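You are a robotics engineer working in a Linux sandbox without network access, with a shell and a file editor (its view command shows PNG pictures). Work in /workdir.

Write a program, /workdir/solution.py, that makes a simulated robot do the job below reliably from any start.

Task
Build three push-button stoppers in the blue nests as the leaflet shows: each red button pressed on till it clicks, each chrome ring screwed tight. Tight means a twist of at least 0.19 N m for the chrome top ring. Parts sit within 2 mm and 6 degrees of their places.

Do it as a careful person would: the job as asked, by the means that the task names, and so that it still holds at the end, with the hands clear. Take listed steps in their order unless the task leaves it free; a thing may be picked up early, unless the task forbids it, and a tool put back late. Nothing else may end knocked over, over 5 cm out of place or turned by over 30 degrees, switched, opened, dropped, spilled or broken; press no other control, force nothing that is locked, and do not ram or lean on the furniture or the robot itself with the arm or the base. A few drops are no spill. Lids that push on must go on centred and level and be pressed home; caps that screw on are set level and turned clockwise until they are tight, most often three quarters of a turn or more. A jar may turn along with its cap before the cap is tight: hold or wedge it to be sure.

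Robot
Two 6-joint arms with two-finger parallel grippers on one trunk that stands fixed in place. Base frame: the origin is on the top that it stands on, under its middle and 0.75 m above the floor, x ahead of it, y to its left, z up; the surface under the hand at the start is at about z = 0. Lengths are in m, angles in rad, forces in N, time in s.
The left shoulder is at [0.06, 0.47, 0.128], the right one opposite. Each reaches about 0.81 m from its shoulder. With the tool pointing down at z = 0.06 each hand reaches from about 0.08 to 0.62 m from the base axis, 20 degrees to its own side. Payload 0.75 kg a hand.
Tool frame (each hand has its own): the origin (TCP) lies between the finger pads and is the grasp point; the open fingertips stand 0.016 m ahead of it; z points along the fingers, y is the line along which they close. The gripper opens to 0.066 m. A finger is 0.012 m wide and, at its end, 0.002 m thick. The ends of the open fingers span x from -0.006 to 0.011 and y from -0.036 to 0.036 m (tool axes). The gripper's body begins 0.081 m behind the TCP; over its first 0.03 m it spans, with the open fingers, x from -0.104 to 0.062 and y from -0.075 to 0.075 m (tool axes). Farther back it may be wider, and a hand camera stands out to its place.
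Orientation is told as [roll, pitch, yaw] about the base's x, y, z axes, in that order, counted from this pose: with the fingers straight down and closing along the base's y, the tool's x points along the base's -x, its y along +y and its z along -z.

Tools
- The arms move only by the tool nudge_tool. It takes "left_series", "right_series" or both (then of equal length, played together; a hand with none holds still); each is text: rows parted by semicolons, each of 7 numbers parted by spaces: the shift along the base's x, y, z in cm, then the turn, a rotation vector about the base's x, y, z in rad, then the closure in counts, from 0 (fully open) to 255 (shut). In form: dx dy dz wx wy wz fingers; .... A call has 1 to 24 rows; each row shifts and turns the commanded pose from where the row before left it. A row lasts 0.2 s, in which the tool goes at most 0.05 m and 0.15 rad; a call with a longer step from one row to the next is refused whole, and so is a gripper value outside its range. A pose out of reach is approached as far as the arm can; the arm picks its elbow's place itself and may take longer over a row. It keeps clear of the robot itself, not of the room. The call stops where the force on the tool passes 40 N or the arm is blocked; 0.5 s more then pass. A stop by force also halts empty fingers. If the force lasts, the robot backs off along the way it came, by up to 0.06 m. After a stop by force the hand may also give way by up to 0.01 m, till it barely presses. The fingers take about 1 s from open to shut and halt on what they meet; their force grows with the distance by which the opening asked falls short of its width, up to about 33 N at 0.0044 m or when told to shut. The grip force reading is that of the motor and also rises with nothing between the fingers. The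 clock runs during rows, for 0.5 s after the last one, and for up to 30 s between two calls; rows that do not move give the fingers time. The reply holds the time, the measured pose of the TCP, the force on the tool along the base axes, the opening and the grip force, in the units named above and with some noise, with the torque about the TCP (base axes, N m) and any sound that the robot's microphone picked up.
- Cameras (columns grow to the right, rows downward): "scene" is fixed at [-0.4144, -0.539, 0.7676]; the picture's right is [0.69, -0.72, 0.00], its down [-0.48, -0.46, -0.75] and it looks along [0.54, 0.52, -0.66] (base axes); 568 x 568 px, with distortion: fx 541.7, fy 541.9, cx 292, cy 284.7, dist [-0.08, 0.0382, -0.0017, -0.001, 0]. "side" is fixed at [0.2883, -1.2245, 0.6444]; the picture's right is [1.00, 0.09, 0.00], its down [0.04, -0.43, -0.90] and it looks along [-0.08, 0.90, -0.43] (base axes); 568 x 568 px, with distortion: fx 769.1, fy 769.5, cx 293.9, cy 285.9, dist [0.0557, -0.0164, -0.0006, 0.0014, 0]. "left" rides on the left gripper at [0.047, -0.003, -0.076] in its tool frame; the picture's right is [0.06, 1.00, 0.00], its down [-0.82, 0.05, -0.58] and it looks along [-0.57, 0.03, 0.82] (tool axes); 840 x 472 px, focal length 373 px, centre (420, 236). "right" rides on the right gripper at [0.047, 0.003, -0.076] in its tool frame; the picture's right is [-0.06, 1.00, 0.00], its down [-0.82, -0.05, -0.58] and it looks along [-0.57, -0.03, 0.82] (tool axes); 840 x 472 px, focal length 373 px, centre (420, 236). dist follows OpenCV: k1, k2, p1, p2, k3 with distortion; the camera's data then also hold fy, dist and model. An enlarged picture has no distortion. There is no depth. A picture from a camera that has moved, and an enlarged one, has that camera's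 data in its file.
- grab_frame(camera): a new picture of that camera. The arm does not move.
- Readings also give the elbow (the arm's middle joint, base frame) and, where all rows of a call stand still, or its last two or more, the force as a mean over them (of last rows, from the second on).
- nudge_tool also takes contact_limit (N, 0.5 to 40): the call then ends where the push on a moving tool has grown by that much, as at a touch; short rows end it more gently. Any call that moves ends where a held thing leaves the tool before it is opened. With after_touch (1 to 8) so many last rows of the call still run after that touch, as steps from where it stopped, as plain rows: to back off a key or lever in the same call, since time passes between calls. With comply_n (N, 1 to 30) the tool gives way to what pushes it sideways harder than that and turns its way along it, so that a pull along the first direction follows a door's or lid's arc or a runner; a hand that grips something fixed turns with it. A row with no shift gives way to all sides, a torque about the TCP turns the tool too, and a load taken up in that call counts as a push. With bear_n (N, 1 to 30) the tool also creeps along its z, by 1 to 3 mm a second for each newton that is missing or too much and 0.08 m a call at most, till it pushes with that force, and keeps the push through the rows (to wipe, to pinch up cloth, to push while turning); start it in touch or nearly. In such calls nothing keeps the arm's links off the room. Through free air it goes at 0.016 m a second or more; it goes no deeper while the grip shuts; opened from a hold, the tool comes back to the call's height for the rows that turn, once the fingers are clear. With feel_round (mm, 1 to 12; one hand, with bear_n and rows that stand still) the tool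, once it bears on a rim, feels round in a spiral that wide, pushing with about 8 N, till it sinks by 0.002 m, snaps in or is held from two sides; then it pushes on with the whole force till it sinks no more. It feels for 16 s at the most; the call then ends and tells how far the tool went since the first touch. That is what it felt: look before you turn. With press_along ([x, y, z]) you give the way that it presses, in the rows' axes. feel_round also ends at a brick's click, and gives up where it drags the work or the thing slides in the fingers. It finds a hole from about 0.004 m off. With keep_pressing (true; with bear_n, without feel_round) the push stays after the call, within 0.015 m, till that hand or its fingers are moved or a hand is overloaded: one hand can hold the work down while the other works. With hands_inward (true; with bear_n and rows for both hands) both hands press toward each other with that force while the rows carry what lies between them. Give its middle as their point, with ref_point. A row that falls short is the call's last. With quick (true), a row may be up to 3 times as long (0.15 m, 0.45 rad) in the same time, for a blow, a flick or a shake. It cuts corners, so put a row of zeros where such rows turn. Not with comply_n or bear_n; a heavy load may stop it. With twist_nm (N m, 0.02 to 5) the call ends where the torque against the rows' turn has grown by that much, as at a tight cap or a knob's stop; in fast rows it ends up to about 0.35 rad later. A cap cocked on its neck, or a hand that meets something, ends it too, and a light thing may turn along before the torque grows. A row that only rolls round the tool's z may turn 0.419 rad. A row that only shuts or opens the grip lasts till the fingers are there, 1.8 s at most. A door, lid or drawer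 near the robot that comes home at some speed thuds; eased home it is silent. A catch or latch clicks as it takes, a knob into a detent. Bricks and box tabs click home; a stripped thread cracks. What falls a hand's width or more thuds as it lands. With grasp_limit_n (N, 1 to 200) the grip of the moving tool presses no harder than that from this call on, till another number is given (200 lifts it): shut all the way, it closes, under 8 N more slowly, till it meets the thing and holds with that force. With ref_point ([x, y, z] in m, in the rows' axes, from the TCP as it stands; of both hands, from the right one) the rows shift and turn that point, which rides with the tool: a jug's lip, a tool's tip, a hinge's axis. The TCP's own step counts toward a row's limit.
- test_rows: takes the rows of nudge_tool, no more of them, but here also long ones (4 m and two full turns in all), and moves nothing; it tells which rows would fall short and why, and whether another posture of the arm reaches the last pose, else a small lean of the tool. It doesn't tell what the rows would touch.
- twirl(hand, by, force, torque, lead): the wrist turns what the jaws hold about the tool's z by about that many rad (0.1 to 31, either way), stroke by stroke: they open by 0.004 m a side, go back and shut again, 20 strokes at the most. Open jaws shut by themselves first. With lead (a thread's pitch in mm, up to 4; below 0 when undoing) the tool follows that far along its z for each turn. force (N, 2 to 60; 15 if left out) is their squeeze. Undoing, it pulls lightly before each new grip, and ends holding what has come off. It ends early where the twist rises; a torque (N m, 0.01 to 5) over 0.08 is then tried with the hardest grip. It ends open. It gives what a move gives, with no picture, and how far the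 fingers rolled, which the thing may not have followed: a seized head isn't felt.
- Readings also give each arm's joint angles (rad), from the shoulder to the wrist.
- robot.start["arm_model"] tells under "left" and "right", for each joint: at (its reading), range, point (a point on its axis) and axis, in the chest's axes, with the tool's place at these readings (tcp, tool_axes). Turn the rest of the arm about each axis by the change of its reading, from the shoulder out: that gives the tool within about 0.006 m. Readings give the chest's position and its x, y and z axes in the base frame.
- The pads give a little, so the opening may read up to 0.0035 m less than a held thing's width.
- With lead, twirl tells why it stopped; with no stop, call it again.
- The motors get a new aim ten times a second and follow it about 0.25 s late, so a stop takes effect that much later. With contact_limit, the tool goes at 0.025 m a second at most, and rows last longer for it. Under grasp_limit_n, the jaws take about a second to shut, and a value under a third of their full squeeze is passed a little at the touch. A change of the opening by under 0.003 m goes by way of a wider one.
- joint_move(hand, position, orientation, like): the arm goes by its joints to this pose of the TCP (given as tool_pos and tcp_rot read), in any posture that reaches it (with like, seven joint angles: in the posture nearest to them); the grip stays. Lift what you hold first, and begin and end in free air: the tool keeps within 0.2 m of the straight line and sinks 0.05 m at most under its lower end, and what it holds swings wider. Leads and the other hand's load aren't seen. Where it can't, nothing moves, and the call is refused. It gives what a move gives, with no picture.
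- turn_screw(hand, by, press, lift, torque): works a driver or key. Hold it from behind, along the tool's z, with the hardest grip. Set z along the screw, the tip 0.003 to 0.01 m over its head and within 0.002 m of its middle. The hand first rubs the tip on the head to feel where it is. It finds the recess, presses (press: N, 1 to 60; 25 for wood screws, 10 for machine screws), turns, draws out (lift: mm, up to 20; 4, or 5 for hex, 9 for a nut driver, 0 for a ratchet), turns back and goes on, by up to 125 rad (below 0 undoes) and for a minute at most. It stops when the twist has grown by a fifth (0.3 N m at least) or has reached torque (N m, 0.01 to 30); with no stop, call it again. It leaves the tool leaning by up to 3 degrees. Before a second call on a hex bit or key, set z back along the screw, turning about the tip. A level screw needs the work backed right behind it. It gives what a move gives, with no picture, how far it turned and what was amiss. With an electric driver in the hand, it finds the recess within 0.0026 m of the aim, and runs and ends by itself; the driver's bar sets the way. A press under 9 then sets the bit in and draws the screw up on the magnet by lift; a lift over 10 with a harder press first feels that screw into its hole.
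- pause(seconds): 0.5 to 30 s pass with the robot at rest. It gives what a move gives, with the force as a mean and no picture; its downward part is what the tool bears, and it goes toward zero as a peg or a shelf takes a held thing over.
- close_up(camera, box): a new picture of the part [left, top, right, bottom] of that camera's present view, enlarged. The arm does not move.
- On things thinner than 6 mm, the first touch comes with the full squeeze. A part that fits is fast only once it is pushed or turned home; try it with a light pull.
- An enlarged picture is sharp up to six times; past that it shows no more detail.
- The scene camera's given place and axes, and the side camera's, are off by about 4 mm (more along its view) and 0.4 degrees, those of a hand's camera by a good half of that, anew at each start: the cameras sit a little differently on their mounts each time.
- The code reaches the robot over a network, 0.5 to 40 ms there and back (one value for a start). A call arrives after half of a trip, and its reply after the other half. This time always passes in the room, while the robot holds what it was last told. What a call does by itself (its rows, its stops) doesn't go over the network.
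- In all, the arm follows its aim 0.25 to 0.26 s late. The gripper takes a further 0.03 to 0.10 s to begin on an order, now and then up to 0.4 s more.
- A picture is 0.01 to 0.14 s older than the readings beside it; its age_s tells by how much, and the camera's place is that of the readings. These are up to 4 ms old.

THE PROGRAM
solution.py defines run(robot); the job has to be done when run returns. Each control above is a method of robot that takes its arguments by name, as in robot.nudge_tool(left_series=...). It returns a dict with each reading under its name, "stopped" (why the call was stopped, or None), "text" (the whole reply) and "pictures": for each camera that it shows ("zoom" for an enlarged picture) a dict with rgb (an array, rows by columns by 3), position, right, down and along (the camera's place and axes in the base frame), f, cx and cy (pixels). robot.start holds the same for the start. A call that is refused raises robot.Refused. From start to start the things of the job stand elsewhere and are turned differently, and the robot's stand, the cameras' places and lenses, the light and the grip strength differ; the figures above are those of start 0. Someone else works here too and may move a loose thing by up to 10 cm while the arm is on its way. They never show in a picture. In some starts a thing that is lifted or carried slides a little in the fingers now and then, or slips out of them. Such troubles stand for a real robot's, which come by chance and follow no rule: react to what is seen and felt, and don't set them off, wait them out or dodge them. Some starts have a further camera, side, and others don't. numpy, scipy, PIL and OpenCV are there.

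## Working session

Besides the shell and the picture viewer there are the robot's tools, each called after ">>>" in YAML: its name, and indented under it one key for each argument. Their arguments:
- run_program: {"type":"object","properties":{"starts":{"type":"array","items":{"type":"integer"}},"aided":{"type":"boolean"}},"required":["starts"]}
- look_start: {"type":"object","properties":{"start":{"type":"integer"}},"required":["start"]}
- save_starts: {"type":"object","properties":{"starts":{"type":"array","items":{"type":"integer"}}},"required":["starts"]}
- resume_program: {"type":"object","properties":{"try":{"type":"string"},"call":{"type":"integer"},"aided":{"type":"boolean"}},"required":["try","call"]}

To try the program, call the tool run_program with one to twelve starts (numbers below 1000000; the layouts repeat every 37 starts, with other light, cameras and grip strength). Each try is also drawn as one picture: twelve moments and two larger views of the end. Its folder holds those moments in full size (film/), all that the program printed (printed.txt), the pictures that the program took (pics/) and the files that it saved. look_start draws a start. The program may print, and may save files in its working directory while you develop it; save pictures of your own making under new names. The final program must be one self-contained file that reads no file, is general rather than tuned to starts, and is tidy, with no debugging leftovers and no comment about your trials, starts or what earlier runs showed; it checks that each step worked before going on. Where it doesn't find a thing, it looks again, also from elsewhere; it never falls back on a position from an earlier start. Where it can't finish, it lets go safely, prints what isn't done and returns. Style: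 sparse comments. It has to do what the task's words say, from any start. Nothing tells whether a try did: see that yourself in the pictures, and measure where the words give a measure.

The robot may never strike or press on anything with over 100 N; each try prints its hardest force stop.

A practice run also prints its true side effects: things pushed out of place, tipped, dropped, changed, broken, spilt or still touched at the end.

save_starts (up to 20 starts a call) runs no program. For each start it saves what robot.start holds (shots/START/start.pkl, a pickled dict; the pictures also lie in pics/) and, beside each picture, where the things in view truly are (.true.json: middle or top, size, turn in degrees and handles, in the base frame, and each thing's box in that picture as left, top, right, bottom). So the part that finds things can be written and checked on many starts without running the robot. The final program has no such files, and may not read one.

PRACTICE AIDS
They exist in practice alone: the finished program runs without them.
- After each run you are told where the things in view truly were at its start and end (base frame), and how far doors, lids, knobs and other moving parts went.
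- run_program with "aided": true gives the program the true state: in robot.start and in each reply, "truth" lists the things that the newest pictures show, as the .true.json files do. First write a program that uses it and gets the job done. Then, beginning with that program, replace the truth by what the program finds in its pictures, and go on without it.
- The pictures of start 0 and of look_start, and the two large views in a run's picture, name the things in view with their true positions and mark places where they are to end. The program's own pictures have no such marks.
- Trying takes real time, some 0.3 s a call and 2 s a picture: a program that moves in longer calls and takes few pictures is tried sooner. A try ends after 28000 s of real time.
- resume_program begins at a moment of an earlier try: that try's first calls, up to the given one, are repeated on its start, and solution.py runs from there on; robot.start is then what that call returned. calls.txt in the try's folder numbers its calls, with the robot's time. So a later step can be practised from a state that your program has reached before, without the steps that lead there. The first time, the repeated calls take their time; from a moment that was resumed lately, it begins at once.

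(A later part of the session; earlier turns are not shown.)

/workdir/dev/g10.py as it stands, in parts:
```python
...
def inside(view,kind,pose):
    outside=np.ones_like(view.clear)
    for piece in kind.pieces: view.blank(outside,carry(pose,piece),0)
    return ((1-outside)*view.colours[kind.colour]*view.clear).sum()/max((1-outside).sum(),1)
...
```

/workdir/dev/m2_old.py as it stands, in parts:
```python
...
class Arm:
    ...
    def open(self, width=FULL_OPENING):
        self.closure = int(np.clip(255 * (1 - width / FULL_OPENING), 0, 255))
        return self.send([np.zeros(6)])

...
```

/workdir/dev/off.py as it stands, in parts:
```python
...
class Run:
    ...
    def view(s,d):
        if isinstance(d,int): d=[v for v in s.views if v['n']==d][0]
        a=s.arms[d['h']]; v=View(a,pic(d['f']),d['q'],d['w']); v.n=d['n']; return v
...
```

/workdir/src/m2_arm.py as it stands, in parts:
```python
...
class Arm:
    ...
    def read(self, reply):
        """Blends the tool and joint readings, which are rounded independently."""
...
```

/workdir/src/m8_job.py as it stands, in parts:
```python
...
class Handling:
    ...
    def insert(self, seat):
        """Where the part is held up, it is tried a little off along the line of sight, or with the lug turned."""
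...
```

```bash
cd /workdir && cat src/m8_job.py
```

```text
# ---------------------------------------------------------------- handling one part

def lower(arm, pose, point, stride=.005):
    """Steers a point down in short steps and tells how far short it ended; where it is held up, it eases off."""
    start, end, pushed = carry(arm.pose, point)[2], carry(pose, point)[2], 0
    aims = list(np.linspace(start, end, int(abs(start - end) / stride) + 2)[1:])
    while aims:
        if arm.steer(raised(pose, aims[0] - end), point)['stopped']:
            raise Failed(f'the {arm.name} hand was stopped')
        short = carry(arm.pose, point)[2] - aims[0]
        if short < .0022:
            aims, pushed = aims[1:], 0
            continue
        pushed += short
        if pushed > .009 or pushed > .004 and arm.force[2] > 7:
            arm.send([np.r_[0, 0, pushed, 0, 0, 0]])
            return aims[0] + short - end
    return carry(arm.pose, point)[2] - end


def line_up(arm, pose, point):
    """Steers till the point is over its place, sinking the last bit as it does so."""
    for height in (.006, .003, .0015, .0005, 0, 0, 0):
        arm.steer(raised(pose, height), point)
        if height < .002 and distance(carry(arm.pose, point), carry(pose, point)) < .0007:
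            return


def back_off(arm, stride=.02):
    """Goes back along the fingers or, where the arm cannot go that way, straight up."""
    hover = hover_pose(arm.pose)
    arm.move(raised(arm.pose, max(.085 - lowest_tip(arm.pose), 0)) if arm.solve(hover) is None else hover, stride)


def withdraw(arm, opening):
    arm.grip(opening)
    arm.move(raised(arm.pose, max(.08 - lowest_tip(arm.pose), .01)), .007, rest=0)
    arm.set_opening(FULL_OPENING)
    back_off(arm)


class Handling:
    """Takes a part with one hand and keeps track of how it sits between the fingers."""

    def __init__(self, station, part, way):
        self.station, self.part, self.way = station, part, way
        self.arm, self.kind, self.held, self.anchor = way.arm, part.kind, None, None

    @property
    def foot(self):
        return self.held[:3, 3]

    def holding(self):
        return self.held is not None and self.arm.width > .003

    def sight(self):
        """Measures the part afresh; one that is hard to tell from its background is sought where it was."""
        station, part, kind = self.station, self.part, self.kind
        view, before = self.arm.look(), replace(part)
        if not upright(part.pose):
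            fit = locate(view, kind, part.pose, any_ground=True)
            part.pose = fit.pose if fit.support > .4 else part.pose
        elif part not in station.observe(view):
            fit = locate(view, kind, before.pose, any_ground=True)
            if fit.support < .5 or not looks_right(view, kind, fit.pose):
                raise Failed(f'a {kind.name} is not where it was')
            if part not in station.loose:
                station.loose.append(part)
            station.remember(sighting(view, kind, fit.pose, before.quality - .2))
        lug_lost = kind is BODY and upright(part.pose) and not (part.lug_seen and part.pose[:, 0] @ before.pose[:, 0] > .985)
        if not part.lies_like(before) or lug_lost:
            raise Failed(f'a {kind.name} does not lie as expected')

    def pick(self):
        station, part, way, arm, kind = self.station, self.part, self.way, self.arm, self.kind
        station.call_in(arm)
        arm.set_opening(way.width + .03)
        station.travel(arm, hover_pose(grasp_pose(part, way)))
        self.sight()
        grasp, opening = grasp_pose(part, way), min(way.width + LEEWAY, FULL_OPENING)
        if not arm.can_reach(grasp) or station.clearance(arm, arm.solve(grasp), opening, station.posts(part.middle)) < -.002:
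            raise Failed(f'a {kind.name} cannot be taken that way')
        back = (part.post[3] + .006 - lowest_tip(grasp)) / -grasp[2, 2]
        if station.clearance(arm, arm.solve(grasp @ shift(z=-back)), arm.width, station.posts(part.middle)) < .004:
            arm.grip(opening)
        arm.move(grasp @ shift(z=-back - .004))
        self.sight()
        grasp = grasp_pose(part, way)
        arm.set_opening(opening)
        arm.steer(grasp @ shift(z=-back), PAD)
        if back > .025:
            arm.steer(grasp @ shift(z=-back / 2), PAD)
        arm.steer(grasp @ shift(z=-max(.011 - lowest_tip(grasp), .005)), PAD)
        if lower(arm, grasp, PAD) > .0045:
            raise Failed(f'the fingers met something beside a {kind.name}')
        arm.grip(0)
        if abs(arm.width + .001 - way.width) > .0035:
            raise Failed(f'a {kind.name} was not gripped well')
        self.held = self.anchor = gripped(part, way, arm.pose)
        station.forget(part)
        self.check_hold()
        start = arm.pose
        for height in (.004, .010):
            arm.steer(raised(start, height), PAD)
        arm.move(carry_pose(start, kind, self.held), .012)
        self.check_hold()

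    def check_hold(self):
        """Measures where the part now sits, and tells whether it has slid.

        One picture tells little about range, so that is kept from the last grip or slide."""
        if not self.holding():
            raise Failed(f'a {self.kind.name} slipped out of the fingers')
        view, kind, before = self.arm.look(), self.kind, self.held
        near = locate_held(view, kind, self.anchor, .001, (5, 3, 2), any_ground=True)
        far = locate_held(view, kind, before, .004, (24, 14, 8, 4, 2, 2))
        fit = far if far.edges > 1.2 * near.edges + 4 else near
        if fit.support > .4:
            was, now = (carry(pose, [0, 0, kind.height / 2]) - view.eye for pose in (view.tool @ self.anchor, fit.pose))
            slid = fit is far or np.linalg.norm(np.cross(was, now)) / np.linalg.norm(now) > .0008
            if slid and before is not self.anchor:
                fit = locate_held(view, kind, inverse(view.tool) @ fit.pose, .003, (3, 2), any_ground=True)
            pose = turned_to_lug(view, fit.pose, .3) if kind is BODY else None
            self.held = inverse(view.tool) @ (fit.pose if pose is None else pose)
            if slid or before is self.anchor:
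                self.anchor = self.held.copy()
        change = abs(step_between(before, self.held))
        return change[:3].max() > .001 or change[3:].max() > .04

    def let_go(self):
        self.held = None
        withdraw(self.arm, self.way.width + .008)

    def aim(self, target):
        return put_pose(self.kind, self.held, target, self.way.put_yaw)

    def bring(self, target, height):
        """Carries the part over the target and lines it up with its foot at the given height."""
        self.station.travel(self.arm, carry_pose(self.aim(target), self.kind, self.held))
        self.check_hold()
        for _ in range(3):
            line_up(self.arm, raised(self.aim(target), height - target[2, 3]), self.foot)
            if not self.check_hold():
                break

    def set_down(self, target):
        self.bring(target, target[2, 3] + .012)
        lower(self.arm, stop_short(raised(self.aim(target), -.001), -.001), self.foot)
        self.part.pose = target
        self.station.loose.append(self.part)
        self.let_go()

    def insert(self, seat):
        """Where the part is held up, it is tried a little off along the line of sight, or with the lug turned."""
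        arm, kind, target = self.arm, self.kind, seat
        for search in (1, -1, 2, -2, 0):
            self.bring(target, kind.entry + .003)
            put = stop_short(raised(self.aim(target), -.002), kind.rim)
            arm.sounds = ''
            short = lower(arm, put, self.foot)
            if self.press() if kind is BUTTON and short < .009 else short < .005:
                return self.let_go()
            arm.move(carry_pose(arm.pose, kind, self.held), .006)
            if self.check_hold():
                target = seat
            elif kind is BODY and short < .014:
                target = seat @ turn(z=.1 * search)
            else:
                target = shift(*carry(turn(z=heading(arm.pose[:, 0])), [.0014 * search, 0, 0])) @ seat
        raise Jammed(f'a {kind.name} does not go in')

    def press(self):
        arm, pushed = self.arm, 0
        while 'snap' not in arm.sounds and pushed < .018 and self.holding():
            arm.send([np.r_[0, 0, -.002, 0, 0, 0], np.zeros(6)])
            pushed += .002
        if pushed:
            arm.send([np.r_[0, 0, pushed, 0, 0, 0]])
        return 'snap' in arm.sounds


# ---------------------------------------------------------------- the job

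TIGHT = .38


class Job:
    def __init__(self, robot):
        self.station = Station(robot)
        self.planner = Planner(self.station)
        self.fitted, self.tight, self.jams = self.station.fitted, [False] * 3, [0] * 3
        self.stems = np.zeros((3, 3))
        self.trouble_spot = None

    def seat(self, kind, index):
        guide = .5 if kind in (BODY, RING) else 1
        return shift(*self.stems[index] * guide) @ self.station.nest(index) @ shift(z=kind.seat) @ turn(z=np.pi)

    def inspect(self, view, kind, index):
        nest = self.station.nest(index)
        if kind in (VALVE, GASKET, BODY, SPRING):
            stem = locate_stem(view, nest)
            if stem.support > .7 and distance(stem.pose[:, 3], nest[:, 3]) < .003:
                self.stems[index, :2] = (stem.pose - nest)[:2, 3]
        return shows_seated(view, kind, self.seat(kind, index))

    def easiest(self, poses, extra=lambda arm, pose: 0):
        """The arm and pose, of those given, that strain least."""
        options = [(self.planner.strain(arm, pose, [], FULL_OPENING, self.station.posts(pose[:3, 3])), arm, pose)
                   for arm in self.station.arms for pose in poses]
        options = [(cost + extra(arm, pose), arm, pose) for cost, arm, pose in options if cost < np.inf]
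        if not options:
            raise Failed('a place is out of reach')
        return min(options, key=lambda option: option[0])[1:]

    def view_from(self, poses):
        return self.station.look_from(*self.easiest(poses))

    def is_seated(self, kind, index):
        """Looks into a nest, first from the side of its pins."""
        point = carry(self.station.nest(index), [-.005, 0, .125])
        return any(self.inspect(self.view_from([tool_pose(point, side + yaw) for yaw in (0, .3, -.3, .6, -.6)]), kind, index)
                   for side in (0, 1, -1))

    def examine(self, hint):
        """Looks down on what may be a part, from several sides while in doubt, and returns the part that is there."""
        station, kind, belief, yaws, found = self.station, hint.kind, hint.quality, YAWS[::2], None
        if not upright(hint.pose):
            station.forget(hint)

        def at_hint(parts):
            return next((part for part in parts if part.kind is kind and distance(part.middle, hint.middle) < .035), None)

        for _ in range(3):
            try:
                view = self.view_from([tool_pose(hint.middle, yaw, lean) @ shift(z=-.11) for yaw in yaws for lean in (0, .3, -.3)])
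            except Failed:
                break
            seen = [part for part in station.observe(view) if upright(part.pose)]
            found, fallen = at_hint(surest(seen, .45)) or found, at_hint(station.fallen_parts(view, kind, FAINT))
            if fallen and fallen.quality > .6 and not any(part.meets(fallen) and (
                    part.lug_seen or overlap(view, part.kind, part.pose) > fallen.quality) for part in seen):
                station.forget(*(part for part in station.loose if part.meets(fallen)))
                found = fallen
                break
            belief = max(belief - .25, fallen.quality if fallen else 0)
            if (found.lug_seen or kind is not BODY) if found else belief < FAINT:
                break
            yaws = yaws[abs(wrapped(yaws - heading(-view.tool[:, 0]))) > 1]
        station.forget(hint, found)
        if found:
            found.quality = max(found.quality, SURE + .1)
            station.loose.append(found)
        return found

    def search(self, kind, count):
        """Looks over the table till so many parts of a kind are known, and tells whether they are."""
        station = self.station
        known, examined = station.stock(kind), []
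        for view in station.survey(self.trouble_spot) if len(known) < count else []:
            hints = [part for part in station.stock(kind, 0) if part not in known]
            station.forget(*hints)
            for hint in hints + station.fallen_parts(view, kind, .45):
                if len(known) < count and not any(hint.meets(old) for old in known + examined):
                    examined.append(hint)
                    part = self.examine(hint)
                    known += [part] if part and part not in known else []
            if len(known) >= count:
                break
        return len(known) >= count

    def screw(self, index):
        """One stroke of the wrist on a ring; tells how far it turned and whether the twist rose to tight."""
        station, point = self.station, carry(self.seat(RING, index), [0, 0, .018])
        arm, pose = self.easiest([tool_pose(point, yaw) for yaw in YAWS], lambda arm, pose: 9 * abs(arm.solve(pose)[5] + 2.5))
        station.call_in(arm)
        station.travel(arm, raised(pose, .03))
        try:
            line_up(arm, raised(pose, .016), np.zeros(3))
            short = lower(arm, pose, np.zeros(3))
            if short < .004:
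                arm.grip(0)
            if abs(arm.width + .001 - RING.width) > .003:
                raise Failed('a ring was not gripped for turning')
            first = arm.q[5]
            while arm.q[5] < 2.55 and arm.twist < TIGHT:
                roll = arm.command(arm.q, arm.slack)[:3, 2] * np.clip(TIGHT + .07 - arm.twist, .1, .3)
                before = arm.q[5]
                if arm.send([np.r_[0, 0, 0, roll], np.zeros(6), np.zeros(6)], bear_n=2)['stopped'] or arm.q[5] < before + .02:
                    break
            return arm.q[5] - first, arm.twist >= TIGHT
        finally:
            withdraw(arm, FULL_OPENING)

    def tighten(self, index):
        turned = 0
        for _ in range(6):
            try:
                angle, tight = self.screw(index)
            except Failed as trouble:
                print(trouble)
                continue
            turned += angle
            if tight:
                return turned > 2 * np.pi
        return False

    def waiting(self, kind):
        return [index for index, count in enumerate(self.fitted) if count == KINDS.index(kind) and self.jams[index] < 3]

    def choose(self, kind):
        """The next part of a kind: a fallen one, else the rightmost of the surest, as the nests are filled from the right."""
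        station, setbacks = self.station, self.planner.setbacks
        for _ in range(2):
            self.search(kind, 1)
        if min(map(setbacks, station.stock(kind)), default=0) == 3:
            self.search(kind, len(station.stock(kind)) + 1)
        parts = sorted(station.stock(kind), key=lambda part: setbacks(part) // 2)[:len(self.waiting(kind))]
        return min(parts, key=lambda part: (setbacks(part) // 2, upright(part.pose), part.middle[1]), default=None)

    def fit(self, part, index):
        """Takes a part to a nest, or a step nearer to it."""
        kind, goal = part.kind, self.seat(part.kind, index)
        if not upright(part.pose) and not (part := self.examine(part)):
            raise Failed(f'a {kind.name} is not where it was')
        way, place = self.planner.route(part, goal), part.middle
        handling = Handling(self.station, part, way)
        try:
            if way.arm is None:
                raise Failed(f'a {kind.name} is out of reach')
            handling.pick()
            if way.target is not goal:
                return handling.set_down(way.target)
            handling.insert(goal)
        except Failed as trouble:
            print(trouble)
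            self.planner.tried.append((place, way))
            self.jams[index] += isinstance(trouble, Jammed)
            return self.recover(handling)
        if not self.inspect(way.arm.look(), kind, index) and not self.is_seated(kind, index):
            self.trouble_spot = goal[:3, 3]
            if self.search(kind, len(self.waiting(kind))):
                raise Failed(f'a {kind.name} did not stay in its nest')
        self.count(index)

    def count(self, index):
        station = self.station
        self.fitted[index] += 1
        station.forget(*(part for part in station.loose if not station.needs(part.kind)))
        if self.fitted[index] == len(KINDS):
            self.tight[index] = self.tighten(index)

    def put_aside(self, handling):
        arm, kind, part = handling.arm, handling.kind, handling.part
        as_found = shift(*-np.r_[part.middle[:2], kind.lowest(part.pose)]) @ part.pose
        targets = [shift(*spot) @ rest for spot in self.planner.free_spots(part, arm.pose) for rest in (turn(z=np.pi), as_found)]
        puts = [(*self.planner.put(arm, kind, handling.held, target, -.001), target) for target in targets]
        for cost, handling.way.put_yaw, target in sorted(puts, key=lambda put: put[0]):
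            try:
                if handling.holding() and cost < np.inf:
                    arm.move(carry_pose(arm.pose, kind, handling.held), .008)
                    handling.set_down(target)
            except Failed as trouble:
                print(trouble)
        if handling.holding():
            lower(arm, raised(arm.pose, -kind.lowest(arm.pose @ handling.held)), handling.foot)
            handling.let_go()

    def recover(self, handling):
        """Frees the hand and finds out where the part has got to."""
        arm, kind, part = handling.arm, handling.kind, handling.part
        self.trouble_spot = part.middle
        if arm:
            arm.send([np.zeros(6)] * 4)
            self.trouble_spot = arm.pose[:3, 3]
            if handling.holding():
                self.put_aside(handling)
            if arm.pose[2, 3] < .11:
                arm.grip(max(handling.way.width + .008, arm.width))
                back_off(arm, .008)
        if handling.anchor is None or part in self.station.loose:
            self.examine(part)
            return
        for index in self.waiting(kind):
            if distance(self.station.nest(index)[:, 3], self.trouble_spot) < .08 and self.is_seated(kind, index):
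                return self.count(index)
        self.search(kind, len(self.waiting(kind)))

    def build(self):
        station = self.station
        station.calibrate()
        for _ in station.survey():
            if all(len(station.stock(kind)) >= 3 for kind in KINDS):
                break
        for kind in KINDS:
            for _ in range(20):
                try:
                    if not self.waiting(kind) or not (part := self.choose(kind)):
                        break
                    self.fit(part, self.waiting(kind)[0])
                except Failed as trouble:
                    print(trouble)

    def finish(self):
        for arm in self.station.arms:
            arm.grip(FULL_OPENING)
            self.station.park(arm)
        for index, count in enumerate(self.fitted):
            if count < len(KINDS):
                print(f'Not done: stopper {index + 1} lacks its', ', '.join(kind.name for kind in KINDS[count:]))
            elif not self.tight[index]:
                print(f'Not done: the ring of stopper {index + 1} is not screwed down tight')


def run(robot):
    job = Job(robot)
    try:
        job.build()
    except (Failed, robot.Refused) as trouble:
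        print(f'Giving up: {trouble}')
    job.finish()
```

```bash
cd /workdir && cat src/dev_log.py src/dev_drop.py src/dev_fault.py; cat dev/g10.py dev/g11.py dev/g7.py dev/off.py dev/ed.py
```

```text
# ---- dev harness
import pickle, traceback, builtins, time
LOG = []
SPY = []
class Spy:
    def __init__(s, r):
        s.r = r; s.start = r.start; s.Refused = r.Refused; s.rec('start', {}, r.start); s.n = 0; s.t = 0; SPY.append(s)
    def rec(s, name, kw, r):
        d = {k: v for k, v in r.items() if k not in ('pictures', 'text')}
        if name != 'grab_frame' and name != 'start': d.pop('truth', None)
        LOG.append((name, kw, d)); s.t = r.get('time_s', getattr(s, 't', 0))
    def __getattr__(s, name):
        def call(**kw):
            r = getattr(s.r, name)(**kw); s.rec(name, kw, r); s.n += 1; return r
        return call
def note(tag, **kw): LOG.append(('note', tag, kw))
def print(*a, **k):
    note('print', text=' '.join(map(str, a))); builtins.print(f'[{SPY[0].n}]', *a, **k)
_look = Arm.look
def look(self):
    v = _look(self); v.n = self.robot.n; note('view', n=v.n, h=self.name, q=v.q, w=v.opening, offset=self.offset.copy(), mount=self.mount.copy()); return v
Arm.look = look
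_calibrate = Station.calibrate
def calibrate(self):
    _calibrate(self); note('cal', jig=self.jig, arms={a.name: (a.offset, a.mount, a.base) for a in self.arms}, leaflet=self.leaflet, wb={a.name: a.white_balance for a in self.arms})
Station.calibrate = calibrate
def traced(cls, name, before=None, after=None):
    f = getattr(cls, name)
    def g(self, *a, **k):
        b = before(self, *a, **k) if before else None
        if b is not None: note(name, **b)
        r = f(self, *a, **k)
        if after: note(name + '>', **after(self, r, *a, **k))
        return r
    setattr(cls, name, g)
def state(job): return dict(fitted=list(job.fitted), stems=job.stems.copy(), loose=[(p.kind.name, p.pose, p.quality, p.lug_seen) for p in job.station.loose],
                            arms={a.name: (a.slack.copy(), a.closure) for a in job.station.arms})
traced(Job, 'fit', lambda j, part, index: dict(kind=part.kind.name, at=part.middle, index=index, quality=part.quality, state=state(j)))
traced(Job, 'tighten', lambda j, index: dict(index=index, state=state(j)), lambda j, r, index: dict(ok=r))
traced(Job, 'screw', None, lambda j, r, index: dict(angle=r[0], tight=r[1], twists=np.array([l[2][h + '_ft_torque'][2] * 1e-3 for l in LOG[-9:] if l[0] == 'nudge_tool' and 'bear_n' in l[1] for h in SHOULDER if h + '_series' in l[1]])))
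traced(Job, 'inspect', None, lambda j, r, view, kind, index: dict(kind=kind.name, index=index, ok=r, stem=j.stems[index].copy()))
traced(Job, 'recover', lambda j, h: dict(kind=h.kind.name))
def _s(j, kind, count): return dict(kind=kind.name, count=count) if len(j.station.stock(kind)) < count else None
traced(Job, 'search', _s)
def tilt(p): return float(np.degrees(np.arccos(np.clip(p.pose[2, 2], -1, 1))))
traced(Job, 'examine', lambda j, p: dict(kind=p.kind.name, at=p.middle, tilt=tilt(p), quality=p.quality), lambda j, r, p: dict(at=r.middle, tilt=tilt(r), quality=r.quality) if r else {})
traced(Handling, 'pick', lambda h: dict(kind=h.kind.name, arm=h.arm.name, yaw=h.way.yaw, lean=h.way.lean, put_yaw=h.way.put_yaw, cost=h.way.cost, grip=h.way.grip, target=h.way.target[:3, 3]))
_sight = Handling.sight
def sight(h):
    ok = False
    try: r = _sight(h); ok = True; return r
    finally: note('sight>', ok=ok, pose=h.part.pose, kind=h.kind.name)
Handling.sight = sight
_check = Handling.check_hold
def check_hold(h):
    before = h.held; r = _check(h); note('hold', kind=h.kind.name, before=before, held=h.held, slid=r, d=step_between(before, h.held)); return r
Handling.check_hold = check_hold
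_lower = lower
def lower(arm, pose, point, *a, **k):
    r = _lower(arm, pose, point, *a, **k); note('descend>', short=r, z=carry(arm.pose, point)[2], miss=carry(arm.pose, point) - carry(pose, point)); return r
_line_up = line_up
def line_up(arm, pose, point):
    _line_up(arm, pose, point); note('line_up>', miss=carry(arm.pose, point) - carry(pose, point), tilt=step_between(pose, arm.pose)[3:])
traced(Handling, 'press', None, lambda h, r, *a: dict(ok=r, z=carry(h.arm.pose, h.foot)[2]))
traced(Handling, 'let_go', lambda h: dict(kind=h.kind.name))
_run = run
def run(robot):
    try: _run(Spy(robot))
    except Exception: builtins.print(traceback.format_exc()[-700:])
    finally: pickle.dump(LOG, open('log.pkl', 'wb')); builtins.print('end', SPY[0].n, SPY[0].t)


# ---- fault injection: opens the fingers after so many moving rows
DROP = {}
_send = Arm.send
def send(self, steps, **options):
    left = DROP.get(self.name)
    if left is None or self.closure != 255 or not any(abs(s).max() > 0 for s in steps): return _send(self, steps, **options)
    moving = sum(abs(s).max() > 0 for s in steps)
    if moving <= left:
        DROP[self.name] -= moving; return _send(self, steps, **options)
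    del DROP[self.name]
    rows = self.text(steps[:left]) + ';' if left else ''
    self.set_opening(self.width + .007); rows += self.text(steps[left:left + 3]); self.closure = 255
    self.read(self.robot.nudge_tool(**{self.name + '_series': ';'.join(rows.split(';')[-24:])}))
    reply = dict(_send(self, [np.zeros(6)])); reply['stopped'] = 'injected slip'; note('injected', at=self.pose[:3, 3])
    return reply
Arm.send = send


# ---- fault injection: two kinds are dropped once each
PLAN = []
_pick = Handling.pick
def pick(self):
    if not PLAN:
        rng = np.random.default_rng(int(abs(self.arm.q).sum() * 1e7)); PLAN.extend([rng, {KINDS[k]: rng.integers(3) for k in rng.choice(6, 2, replace=False)}])
    return _pick(self)
Handling.pick = pick
_bring = Handling.bring
def bring(self, target, height):
    DROP.clear(); rng, kinds = PLAN
    if self.kind in kinds:
        kinds[self.kind] -= 1
        if kinds[self.kind] < 0:
            del kinds[self.kind]; builtins.print('drop', self.kind.name, end=' ')
            rows = np.linalg.norm(step_between(self.arm.pose, carry_pose(self.aim(target), self.kind, self.held))[:3]) / .036
            DROP[self.arm.name] = int(rng.uniform(0, rows + 1))
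    try: return _bring(self, target, height)
    finally: DROP.clear()
Handling.bring = bring
# candidates of the overhead search with several measures -> dev/cands.pkl
exec(open('/workdir/dev/g3.py').read().split('def work')[0])
GRID=np.array([[x,y,0] for x in range(-22,23,2) for y in range(-22,23,2)])*MM
def inside(view,kind,pose):
    outside=np.ones_like(view.clear)
    for piece in kind.pieces: view.blank(outside,carry(pose,piece),0)
    return ((1-outside)*view.colours[kind.colour]*view.clear).sum()/max((1-outside).sum(),1)
def cands(S,view,kind,at):
    C=[]; S.hide_stacks(view)
    floors={S.floor(at+[x,y,0]) for x in (-.02,0,.02) for y in (-.02,0,.02)}
    for tilt in (0,*kind.tilts):
        for rest in kind.rests(tilt):
            for fl in floors:
                g=shift(at[0],at[1],fl)@rest; s=contrast(view,kind,g,GRID,2); C.append((s.max(),tilt,shift(*GRID[s.argmax()])@g))
    if kind is SPRING: C=[(overlap(view,kind,g),90,g) for _,g in S.guesses(view,kind,kind.rests(90)) if distance(g[:,3],at)<.04]+[(9,0,g) for s,t,g in C if t==0]
    C.sort(key=lambda c:-c[0]); out=[]
    for s,tilt,g in C[:10]:
        spread=[.003,.003,.001]+([1e-5]*3 if abs(g[2,2])>.99 else [.08,.08,.15])
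        f=locate(view,kind,g) if kind is SPRING else fit_outline(view,kind.edges,g,spread,(5,3,2,2)); p=f.pose
        out.append(dict(pose=p,con=contrast(view,kind,p)[0],ov=overlap(view,kind,p),ins=inside(view,kind,p),sup=f.support,ok=looks_right(view,kind,p),floor=kind.lowest(p),fl=S.floor(Part(kind,p).middle)))
    return out
def work(job):
    name,items=job; R=Run(name); out=[]
    for o in items:
        v=R.view(o['n']); R.S.fitted[:]=o['fitted']; rng=np.random.default_rng(o['n'])
        out.append((o,cands(R.S,v,KIND[o['kind']],o['c']+(rng.uniform(-.008,.008,3) if o['cls']!='ghost' else 0))))
    return out
if __name__=='__main__':
    F=pickle.load(open('/workdir/dev/fallen.pkl','rb')); U={}; jobs={}
    for o in F:
        if o['over'] and o['r']>.15 and o['kind']!='ring': U.setdefault(o['key'],[]).append(dict(o,cls='fallen'))
    items=[o for u in U.values() for o in u[:2]]
    for name in [os.path.basename(d) for d in sorted(glob.glob('/workdir/runs/02[01]_start*'))]:
        R=Run(name); G=gauge(R); seen=set(); V={d['i']:d for d in R.views}; cur=None; fitted=[0]*3; pick=None
        for i,l in enumerate(R.log):
            if l[:2]==('note','fit'): fitted=l[2]['state']['fitted']; cur=None; pick=l[2]
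            if l[:2]==('note','examine'): cur=l[2]
            elif i in V:
                d=V[i]
                if cur and cur['kind']!='ring':
                    key=(cur['kind'],*np.round(cur['at'][:2]/.02))
                    if key not in seen and not any(kk.name==cur['kind'] and distance(carry(G,c),cur['at'])<.045 and (c[2]<.038 or o.get('tilt',0)>5) for kk,c,o in parts_true(R,d)):
                        seen.add(key); items.append(dict(run=name,n=d['n'],kind=cur['kind'],c=cur['at'],fitted=list(fitted),cls='ghost',tilt=-1))
                elif pick and 'sight>' in d['tags'] and pick['kind']!='ring' and name[:3]=='021':
                    T=[(c,o) for kk,c,o in parts_true(R,d) if kk.name==pick['kind'] and distance(carry(G,c),pick['at'])<.012 and o.get('tilt',0)%180<3 and c[2]<.033 and (kk in REVERSIBLE or o.get('tilt',0)<3)]
                    if T: items.append(dict(run=name,n=d['n'],kind=pick['kind'],c=carry(G,T[0][0]),fitted=list(fitted),cls='standing',tilt=0))
                    pick=None
                cur=None
    for o in items: jobs.setdefault(o['run'],[]).append(o)
    print(len(items)); pickle.dump(sum(Pool(2).map(work,list(jobs.items()),1),[]),open('/workdir/dev/cands.pkl','wb'))
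exec(open('/workdir/dev/off.py').read())
D=pickle.load(open('/workdir/dev/cands.pkl','rb')); tl=lambda p: np.degrees(np.arccos(p[2,2].clip(-1,1)))
def rate(k,c):
    if not c['ok']: return 0
    if k is SPRING: return c['ov']-.3*max(.65-c['sup'],.1)
    return eval(sys.argv[1])
for k in KINDS[:5]:
    rows={'fallen':[],'standing':[],'ghost':[]}; wrong=[]
    for o,C in D:
        if o['kind']!=k.name: continue
        c=max(C,key=lambda c:rate(k,c),default=None); s=rate(k,c) if c else 0
        if o['cls']=='ghost': rows['ghost'].append(s); continue
        t=tl(c['pose']); dt=abs(t-o['tilt'])
        if k in REVERSIBLE: dt=min(dt,abs(180-t-o['tilt']))
        e=distance(Part(k,c['pose']).middle,o['c'])*1e3
        if dt<13 and e<7: rows[o['cls']].append(s)
        else: wrong.append(f"{o['run'][1:3]}_{o['run'][9:]}:{o['n']} {o['tilt']}/{t:.0f} e{e:.0f} s{s:.2f}")
    print(k.name,*[f"{n} {len(v)} {np.round(np.percentile(v,[0,10,50,90,100])*100).astype(int).tolist() if v else ''}" for n,v in rows.items()],'\n   wrong:',' | '.join(wrong))
# collects overhead views of truly fallen parts into dev/fallen.pkl
exec(open('/workdir/dev/off.py').read())
out=[]
for name in [os.path.basename(d) for d in sorted(glob.glob('/workdir/runs/0[12][09-9]_start*')+glob.glob('/workdir/runs/02[1-9]_start*')) if d.split('/')[-1][:3]>='019']:
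    R=Run(name); G=gauge(R); V={d['i']:d for d in R.views}; fitted=[0,0,0]; count={}
    for i,l in enumerate(R.log):
        if l[:2]==('note','fit'): fitted=l[2]['state']['fitted']
        if i in V and V[i]['w']>.06:
            d=V[i]; a=R.arms[d['h']]; cam=a.pose_at(d['q'])@a.mount
            for k,c,o in parts_true(R,d):
                c=carry(G,c); loc=carry(inverse(cam),c); t=o.get('tilt',0)
                if k in REVERSIBLE: t=min(t,180-t)
                if t>12 and c[2]<.045:
                    key=(k.name,*np.round(c/.004)); r=np.linalg.norm(loc)
                    if abs(loc[0]/loc[2])<.8 and -.55<loc[1]/loc[2]<.25 and r<.47:
                        out.append(dict(run=name,n=d['n'],kind=k.name,c=c,tilt=o['tilt'],yaw=o['yaw'],r=r,key=(name,key),fitted=list(fitted),over=r<.23 and abs(loc[0]/loc[2])<.25,jig=carry(inverse(R.S.jig),c)))
pickle.dump(out,open('/workdir/dev/fallen.pkl','wb'))
import collections
for k in KINDS:
    U={o['key']:o for o in out if o['kind']==k.name}
    print(k.name,len(U),'views',sum(o['kind']==k.name for o in out),'overhead',sum(o['kind']==k.name and o['over'] for o in out),sorted(collections.Counter((o['tilt']//5*5) for o in U.values()).items()))
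# offline helpers: load modules and stored pictures
import sys,pickle,glob,json,os
import numpy as np, cv2
np.set_printoptions(precision=1,suppress=True,linewidth=200)
for f in sorted(glob.glob(os.environ.get('SRC','/workdir/src')+'/m[0-9]*.py')): exec(compile(open(f).read(),f,'exec'))
def pic(f):
    p=json.load(open(f[:-4]+'.json')); p['rgb']=cv2.imread(f)[:,:,::-1].copy(); return p
class Fake:
    def __init__(s,run):
        s.log=pickle.load(open(run+'/log.pkl','rb')); s.start=dict(s.log[0][2]); s.run=run
        s.start['pictures']={h:pic(f'{run}/pics/000_{h}.png') for h in SHOULDER}
    def frames(s):
        fs=[f for f in sorted(glob.glob(s.run+'/pics/*.png')) if '/000_' not in f]
        ii=[i for i,l in enumerate(s.log) if l[0]=='grab_frame']
        return list(zip(fs,ii))
def mkview(arm,f,w=.066):
    p=pic(f); return View(arm,p,joints_for(arm.name,camera_pose(p)@inverse(arm.stated_mount)),w)
def draw(view,items,crop=None,k=1,g=.7):
    im=(255*(np.clip(view.image,0,255)/255)**g).astype(np.uint8)[:,:,::-1].copy()
    im=cv2.resize(im,None,fx=k,fy=k,interpolation=cv2.INTER_CUBIC)
    for outline,pose,col in items:
        for P,n,a,b in outline(view,pose):
            for u in view.project(carry(pose,P))*k:
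                if 0<=u[0]<im.shape[1] and 0<=u[1]<im.shape[0]: im[int(u[1]),int(u[0])]=col
    if crop is not None:
        l,t,r,b=[int(c*k) for c in crop]; im=cv2.copyMakeBorder(im,900,900,900,900,0)[t+900:b+900,l+900:r+900]
    return im
def sheet(ims,cols,f='/workdir/v/m.png'):
    h=max(i.shape[0] for i in ims); w=max(i.shape[1] for i in ims)
    W=np.zeros((h*((len(ims)+cols-1)//cols),w*cols,3),np.uint8)
    for i,im in enumerate(ims): W[h*(i//cols):h*(i//cols)+im.shape[0],w*(i%cols):w*(i%cols)+im.shape[1]]=im
    cv2.imwrite(f,W)
class Run:
    """replays views of a logged run"""
    def __init__(s,name):
        s.F=F=Fake('/workdir/runs/'+name); s.log=F.log; s.S=S=Station(F); s.name=name
        cal=[l[2] for l in s.log if l[:2]==('note','cal')]
        if cal:
            S.jig=cal[0]['jig']
            for a in S.arms:
                c=cal[0]['arms'][a.name]; a.offset,a.mount=c[:2]
                if len(c)>2: a.base=c[2]
        s.arms={a.name:a for a in S.arms}; s.truth={}
        if cal and 'leaflet' in cal[0]: S.leaflet=cal[0]['leaflet']
        if cal and 'wb' in cal[0]:
            for a in S.arms: a.white_balance=cal[0]['wb'][a.name]
        if os.path.exists(F.run+'/recal.pkl') and not os.environ.get('RAW'):
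            S.jig,c=pickle.load(open(F.run+'/recal.pkl','rb'))
            for a in S.arms: a.offset,a.mount,a.base,a.white_balance=c[a.name]
        s.views=[]
        for i,l in enumerate(s.log):
            if l[:2]==('note','view'):
                tags={}
                for m in s.log[i+1:]:
                    if m[0]!='note' or m[1]=='view': break
                    tags[m[1]]=m[2]
                s.views.append(dict(l[2],i=i,tags=tags))
            elif l[0]!='note':
                for o in l[2].get('truth') or []: s.truth.setdefault(tuple(o['centre']),o)
        fs=sorted([f for f in glob.glob(F.run+'/pics/*.png') if '/000_' not in f and f.endswith(('left.png','right.png'))],key=lambda f:int(os.path.basename(f).split('_')[0]))
        for d,f in zip(s.views,fs): d['f']=f; assert d['h'] in f
        if len(fs)!=len(s.views): print('views',len(s.views),'files',len(fs))
    def view(s,d):
        if isinstance(d,int): d=[v for v in s.views if v['n']==d][0]
        a=s.arms[d['h']]; v=View(a,pic(d['f']),d['q'],d['w']); v.n=d['n']; return v
def kind_of(o): return [k for k in KINDS if o['name'].endswith(k.name) and (k is not RING or 'spring' not in o['name'])][0]
RUNS=['012_start41','012_start12','012_start51','012_start18']
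def episodes(R):
    """groups views by grip: list of dict tag->view record"""
    out=[]
    for d in R.views:
        for t,x in d['tags'].items():
            if t=='gripped': out.append({'kind':[k for k in KINDS if k.name==x['kind']][0]})
            if out and t in('gripped','inhand','aside','over','entry','seated','after'): out[-1][t]=d; out[-1].update({k:v for k,v in x.items() if k in('held','index')})
    return out

def recal(R):
    S=R.S; end=[i for i,l in enumerate(R.log) if l[:2]==('note','cal')][0]; C=None; first=set()
    for a in S.arms: a.offset,a.mount,a.base=np.zeros(6),a.stated_mount,np.zeros(3)
    for d in R.views:
        if d['i']>end: break
        v=R.view(d)
        if d['h'] not in first:
            g=find_jig(v)
            if g is None: continue
            T=C or Calibration(S.arms,g)
            if T.add(v,g): C=T; first.add(d['h'])
        else: C.add(v,align_jig(v,C.jig))
    S.jig=C.jig; R.C=C; return C
def truth_at(R,d):
    for j in range(d['i'],-1,-1):
        if R.log[j][0]=='grab_frame': return R.log[j][2].get('truth') or []
def parts_true(R,d):
    out=[]
    for o in truth_at(R,d):
        for k in KINDS:
            if o['name'].endswith(k.name) and not(k is RING and 'spring' in o['name']): out.append((k,np.array(o['centre']),o))
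    return out
def crop_at(v,point,half=70,k=2,items=(),text='',g=.6):
    u=v.project(np.array(point)); im=draw(v,items,(int(u[0])-half,int(u[1])-half,int(u[0])+half,int(u[1])+half),k,g).copy()
    cv2.putText(im,text,(3,13),0,.45,(0,255,255)); return im
KIND={k.name:k for k in KINDS}
def gauge(R):
    "maps true base coordinates near the jig to the program's"
    J=R.S.jig; t=shift(np.round((J[0,3]-.225)/.05)*.05+.225,np.round((J[1,3]+.03)/.05)*.05-.03); return J@inverse(t)
def hold_episodes(R):
    "per direct pick: kind, sight views, hold views (up to the first descent at the nest)"
    out=[]; cur=None; V={d['i']:d for d in R.views}; last=None
    for i,l in enumerate(R.log):
        if i in V: last=V[i]
        if l[0]!='note': continue
        if l[1]=='pick': cur=dict(l[2],kind=KIND[l[2]['kind']],sights=[],holds=[],lined=False); out.append(cur)
        elif cur is None: continue
        elif l[1]=='sight>' and l[2]['ok']: cur['sights'].append(last)
        elif l[1]=='hold': cur['holds'].append(last)
        elif l[1]=='line_up>': cur['lined']=True
        elif l[1]=='descend>' and cur['lined']: cur=None
    return [e for e in out if len(e['holds'])>=4 and e['target'][2]>.005]
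def true_middle(R,d,kind,near):
    c=[(np.linalg.norm(c-near),c,o) for kk,c,o in parts_true(R,d) if kk is kind]
    if not c or min(x[0] for x in c)>.02: return None
    _,c,o=min(c,key=lambda x:x[0])
    if kind is BODY: a=np.radians(o['yaw']-90); c=c-.004*np.array([np.cos(a),np.sin(a),0])
    if kind is RING: c=c-[0,0,.0005]
    return carry(gauge(R),c)
def sub(f,a,b):
    f='/workdir/'+f; s=open(f).read(); assert s.count(a)==1,(f,a[:60],s.count(a)); open(f,'w').write(s.replace(a,b))
def between(f,a,b,new):
    f='/workdir/'+f; s=open(f).read(); i=s.index(a); j=s.index(b,i) if b else len(s); open(f,'w').write(s[:i]+new+s[j:])
G,A,V,C,P,S,L,J=['src/m%s.py'%n for n in '1_geom 2_arm 3_view 4_jig 5_parts 6_station 7_plan 8_job'.split()]
```

```bash
cd /workdir; ls runs | tail -30
```

```text
018_start18
018_start19
018_start8
018_start9
019_start0
019_start12
019_start14
019_start16
019_start19
019_start3
019_start5
019_start9
020_start1
020_start10
020_start13
020_start18
020_start2
020_start4
020_start6
020_start7
021_start38
021_start39
021_start40
021_start41
021_start42
021_start43
021_start44
021_start45
021_start46
021_start55
```

```bash
cd /workdir && head -12 dev/g3.py; cat dev/g12.py; python3 - <<'E'
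import sys; sys.path.insert(0,'dev')
s=open('dev/g10.py').read()
s=s.replace("def inside(view,kind,pose):","def inside(view,kind,pose,colour=None):").replace("view.colours[kind.colour]*view.clear).sum()/max((1-outside)","view.colours[colour or kind.colour]*view.clear).sum()/max((1-outside)")
s=s.replace("sup=f.support,","sup=f.support,blk=inside(view,kind,p,'black'),stl=inside(view,kind,p,'steel'),")
open('dev/g10.py','w').write(s)
E
time python3 dev/g10.py
```

```text
# overhead views of hints: what the fallen search gives, true or ghost
exec(open('/workdir/dev/off.py').read())
from multiprocessing import Pool
def exams(R):
    V={d['i']:d for d in R.views}; cur=None; state=None
    for i,l in enumerate(R.log):
        if l[:2]==('note','fit'): state=l[2]['state']; cur=None
        if l[:2]==('note','examine'): cur=l[2]
        elif i in V and cur: yield V[i],KIND[cur['kind']],cur['at'],state; cur=None
def work(name):
    R=Run(name); out=[]; seen=set()
    for d,k,at,state in exams(R):
exec(open('/workdir/dev/g11.py').read().split('for k in KINDS')[0])
ims=[]
for o,C in D:
    k=KIND[o['kind']]; c=max(C,key=lambda c:rate(k,c),default=None); s=rate(k,c) if c else 0
    if c is None: continue
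    if o['cls']=='ghost' and s>.5 or o['cls']=='fallen' and s<.6 and k is not SPRING or (o['run'],o['n']) in (('021_start40',567),('021_start46',396)):
        R=Run(o['run']); v=R.view(o['n']); ims.append(crop_at(v,o['c'],85,1,[(k.edges,c['pose'],(0,0,255))],text=f"{o['run'][1:3]}_{o['run'][9:]}:{o['n']} {o['tilt']}/{tl(c['pose']):.0f} {s:.2f}"))
sheet(ims,8)
339
real	4m31.736s
user	8m39.124s
sys	0m3.446s
```

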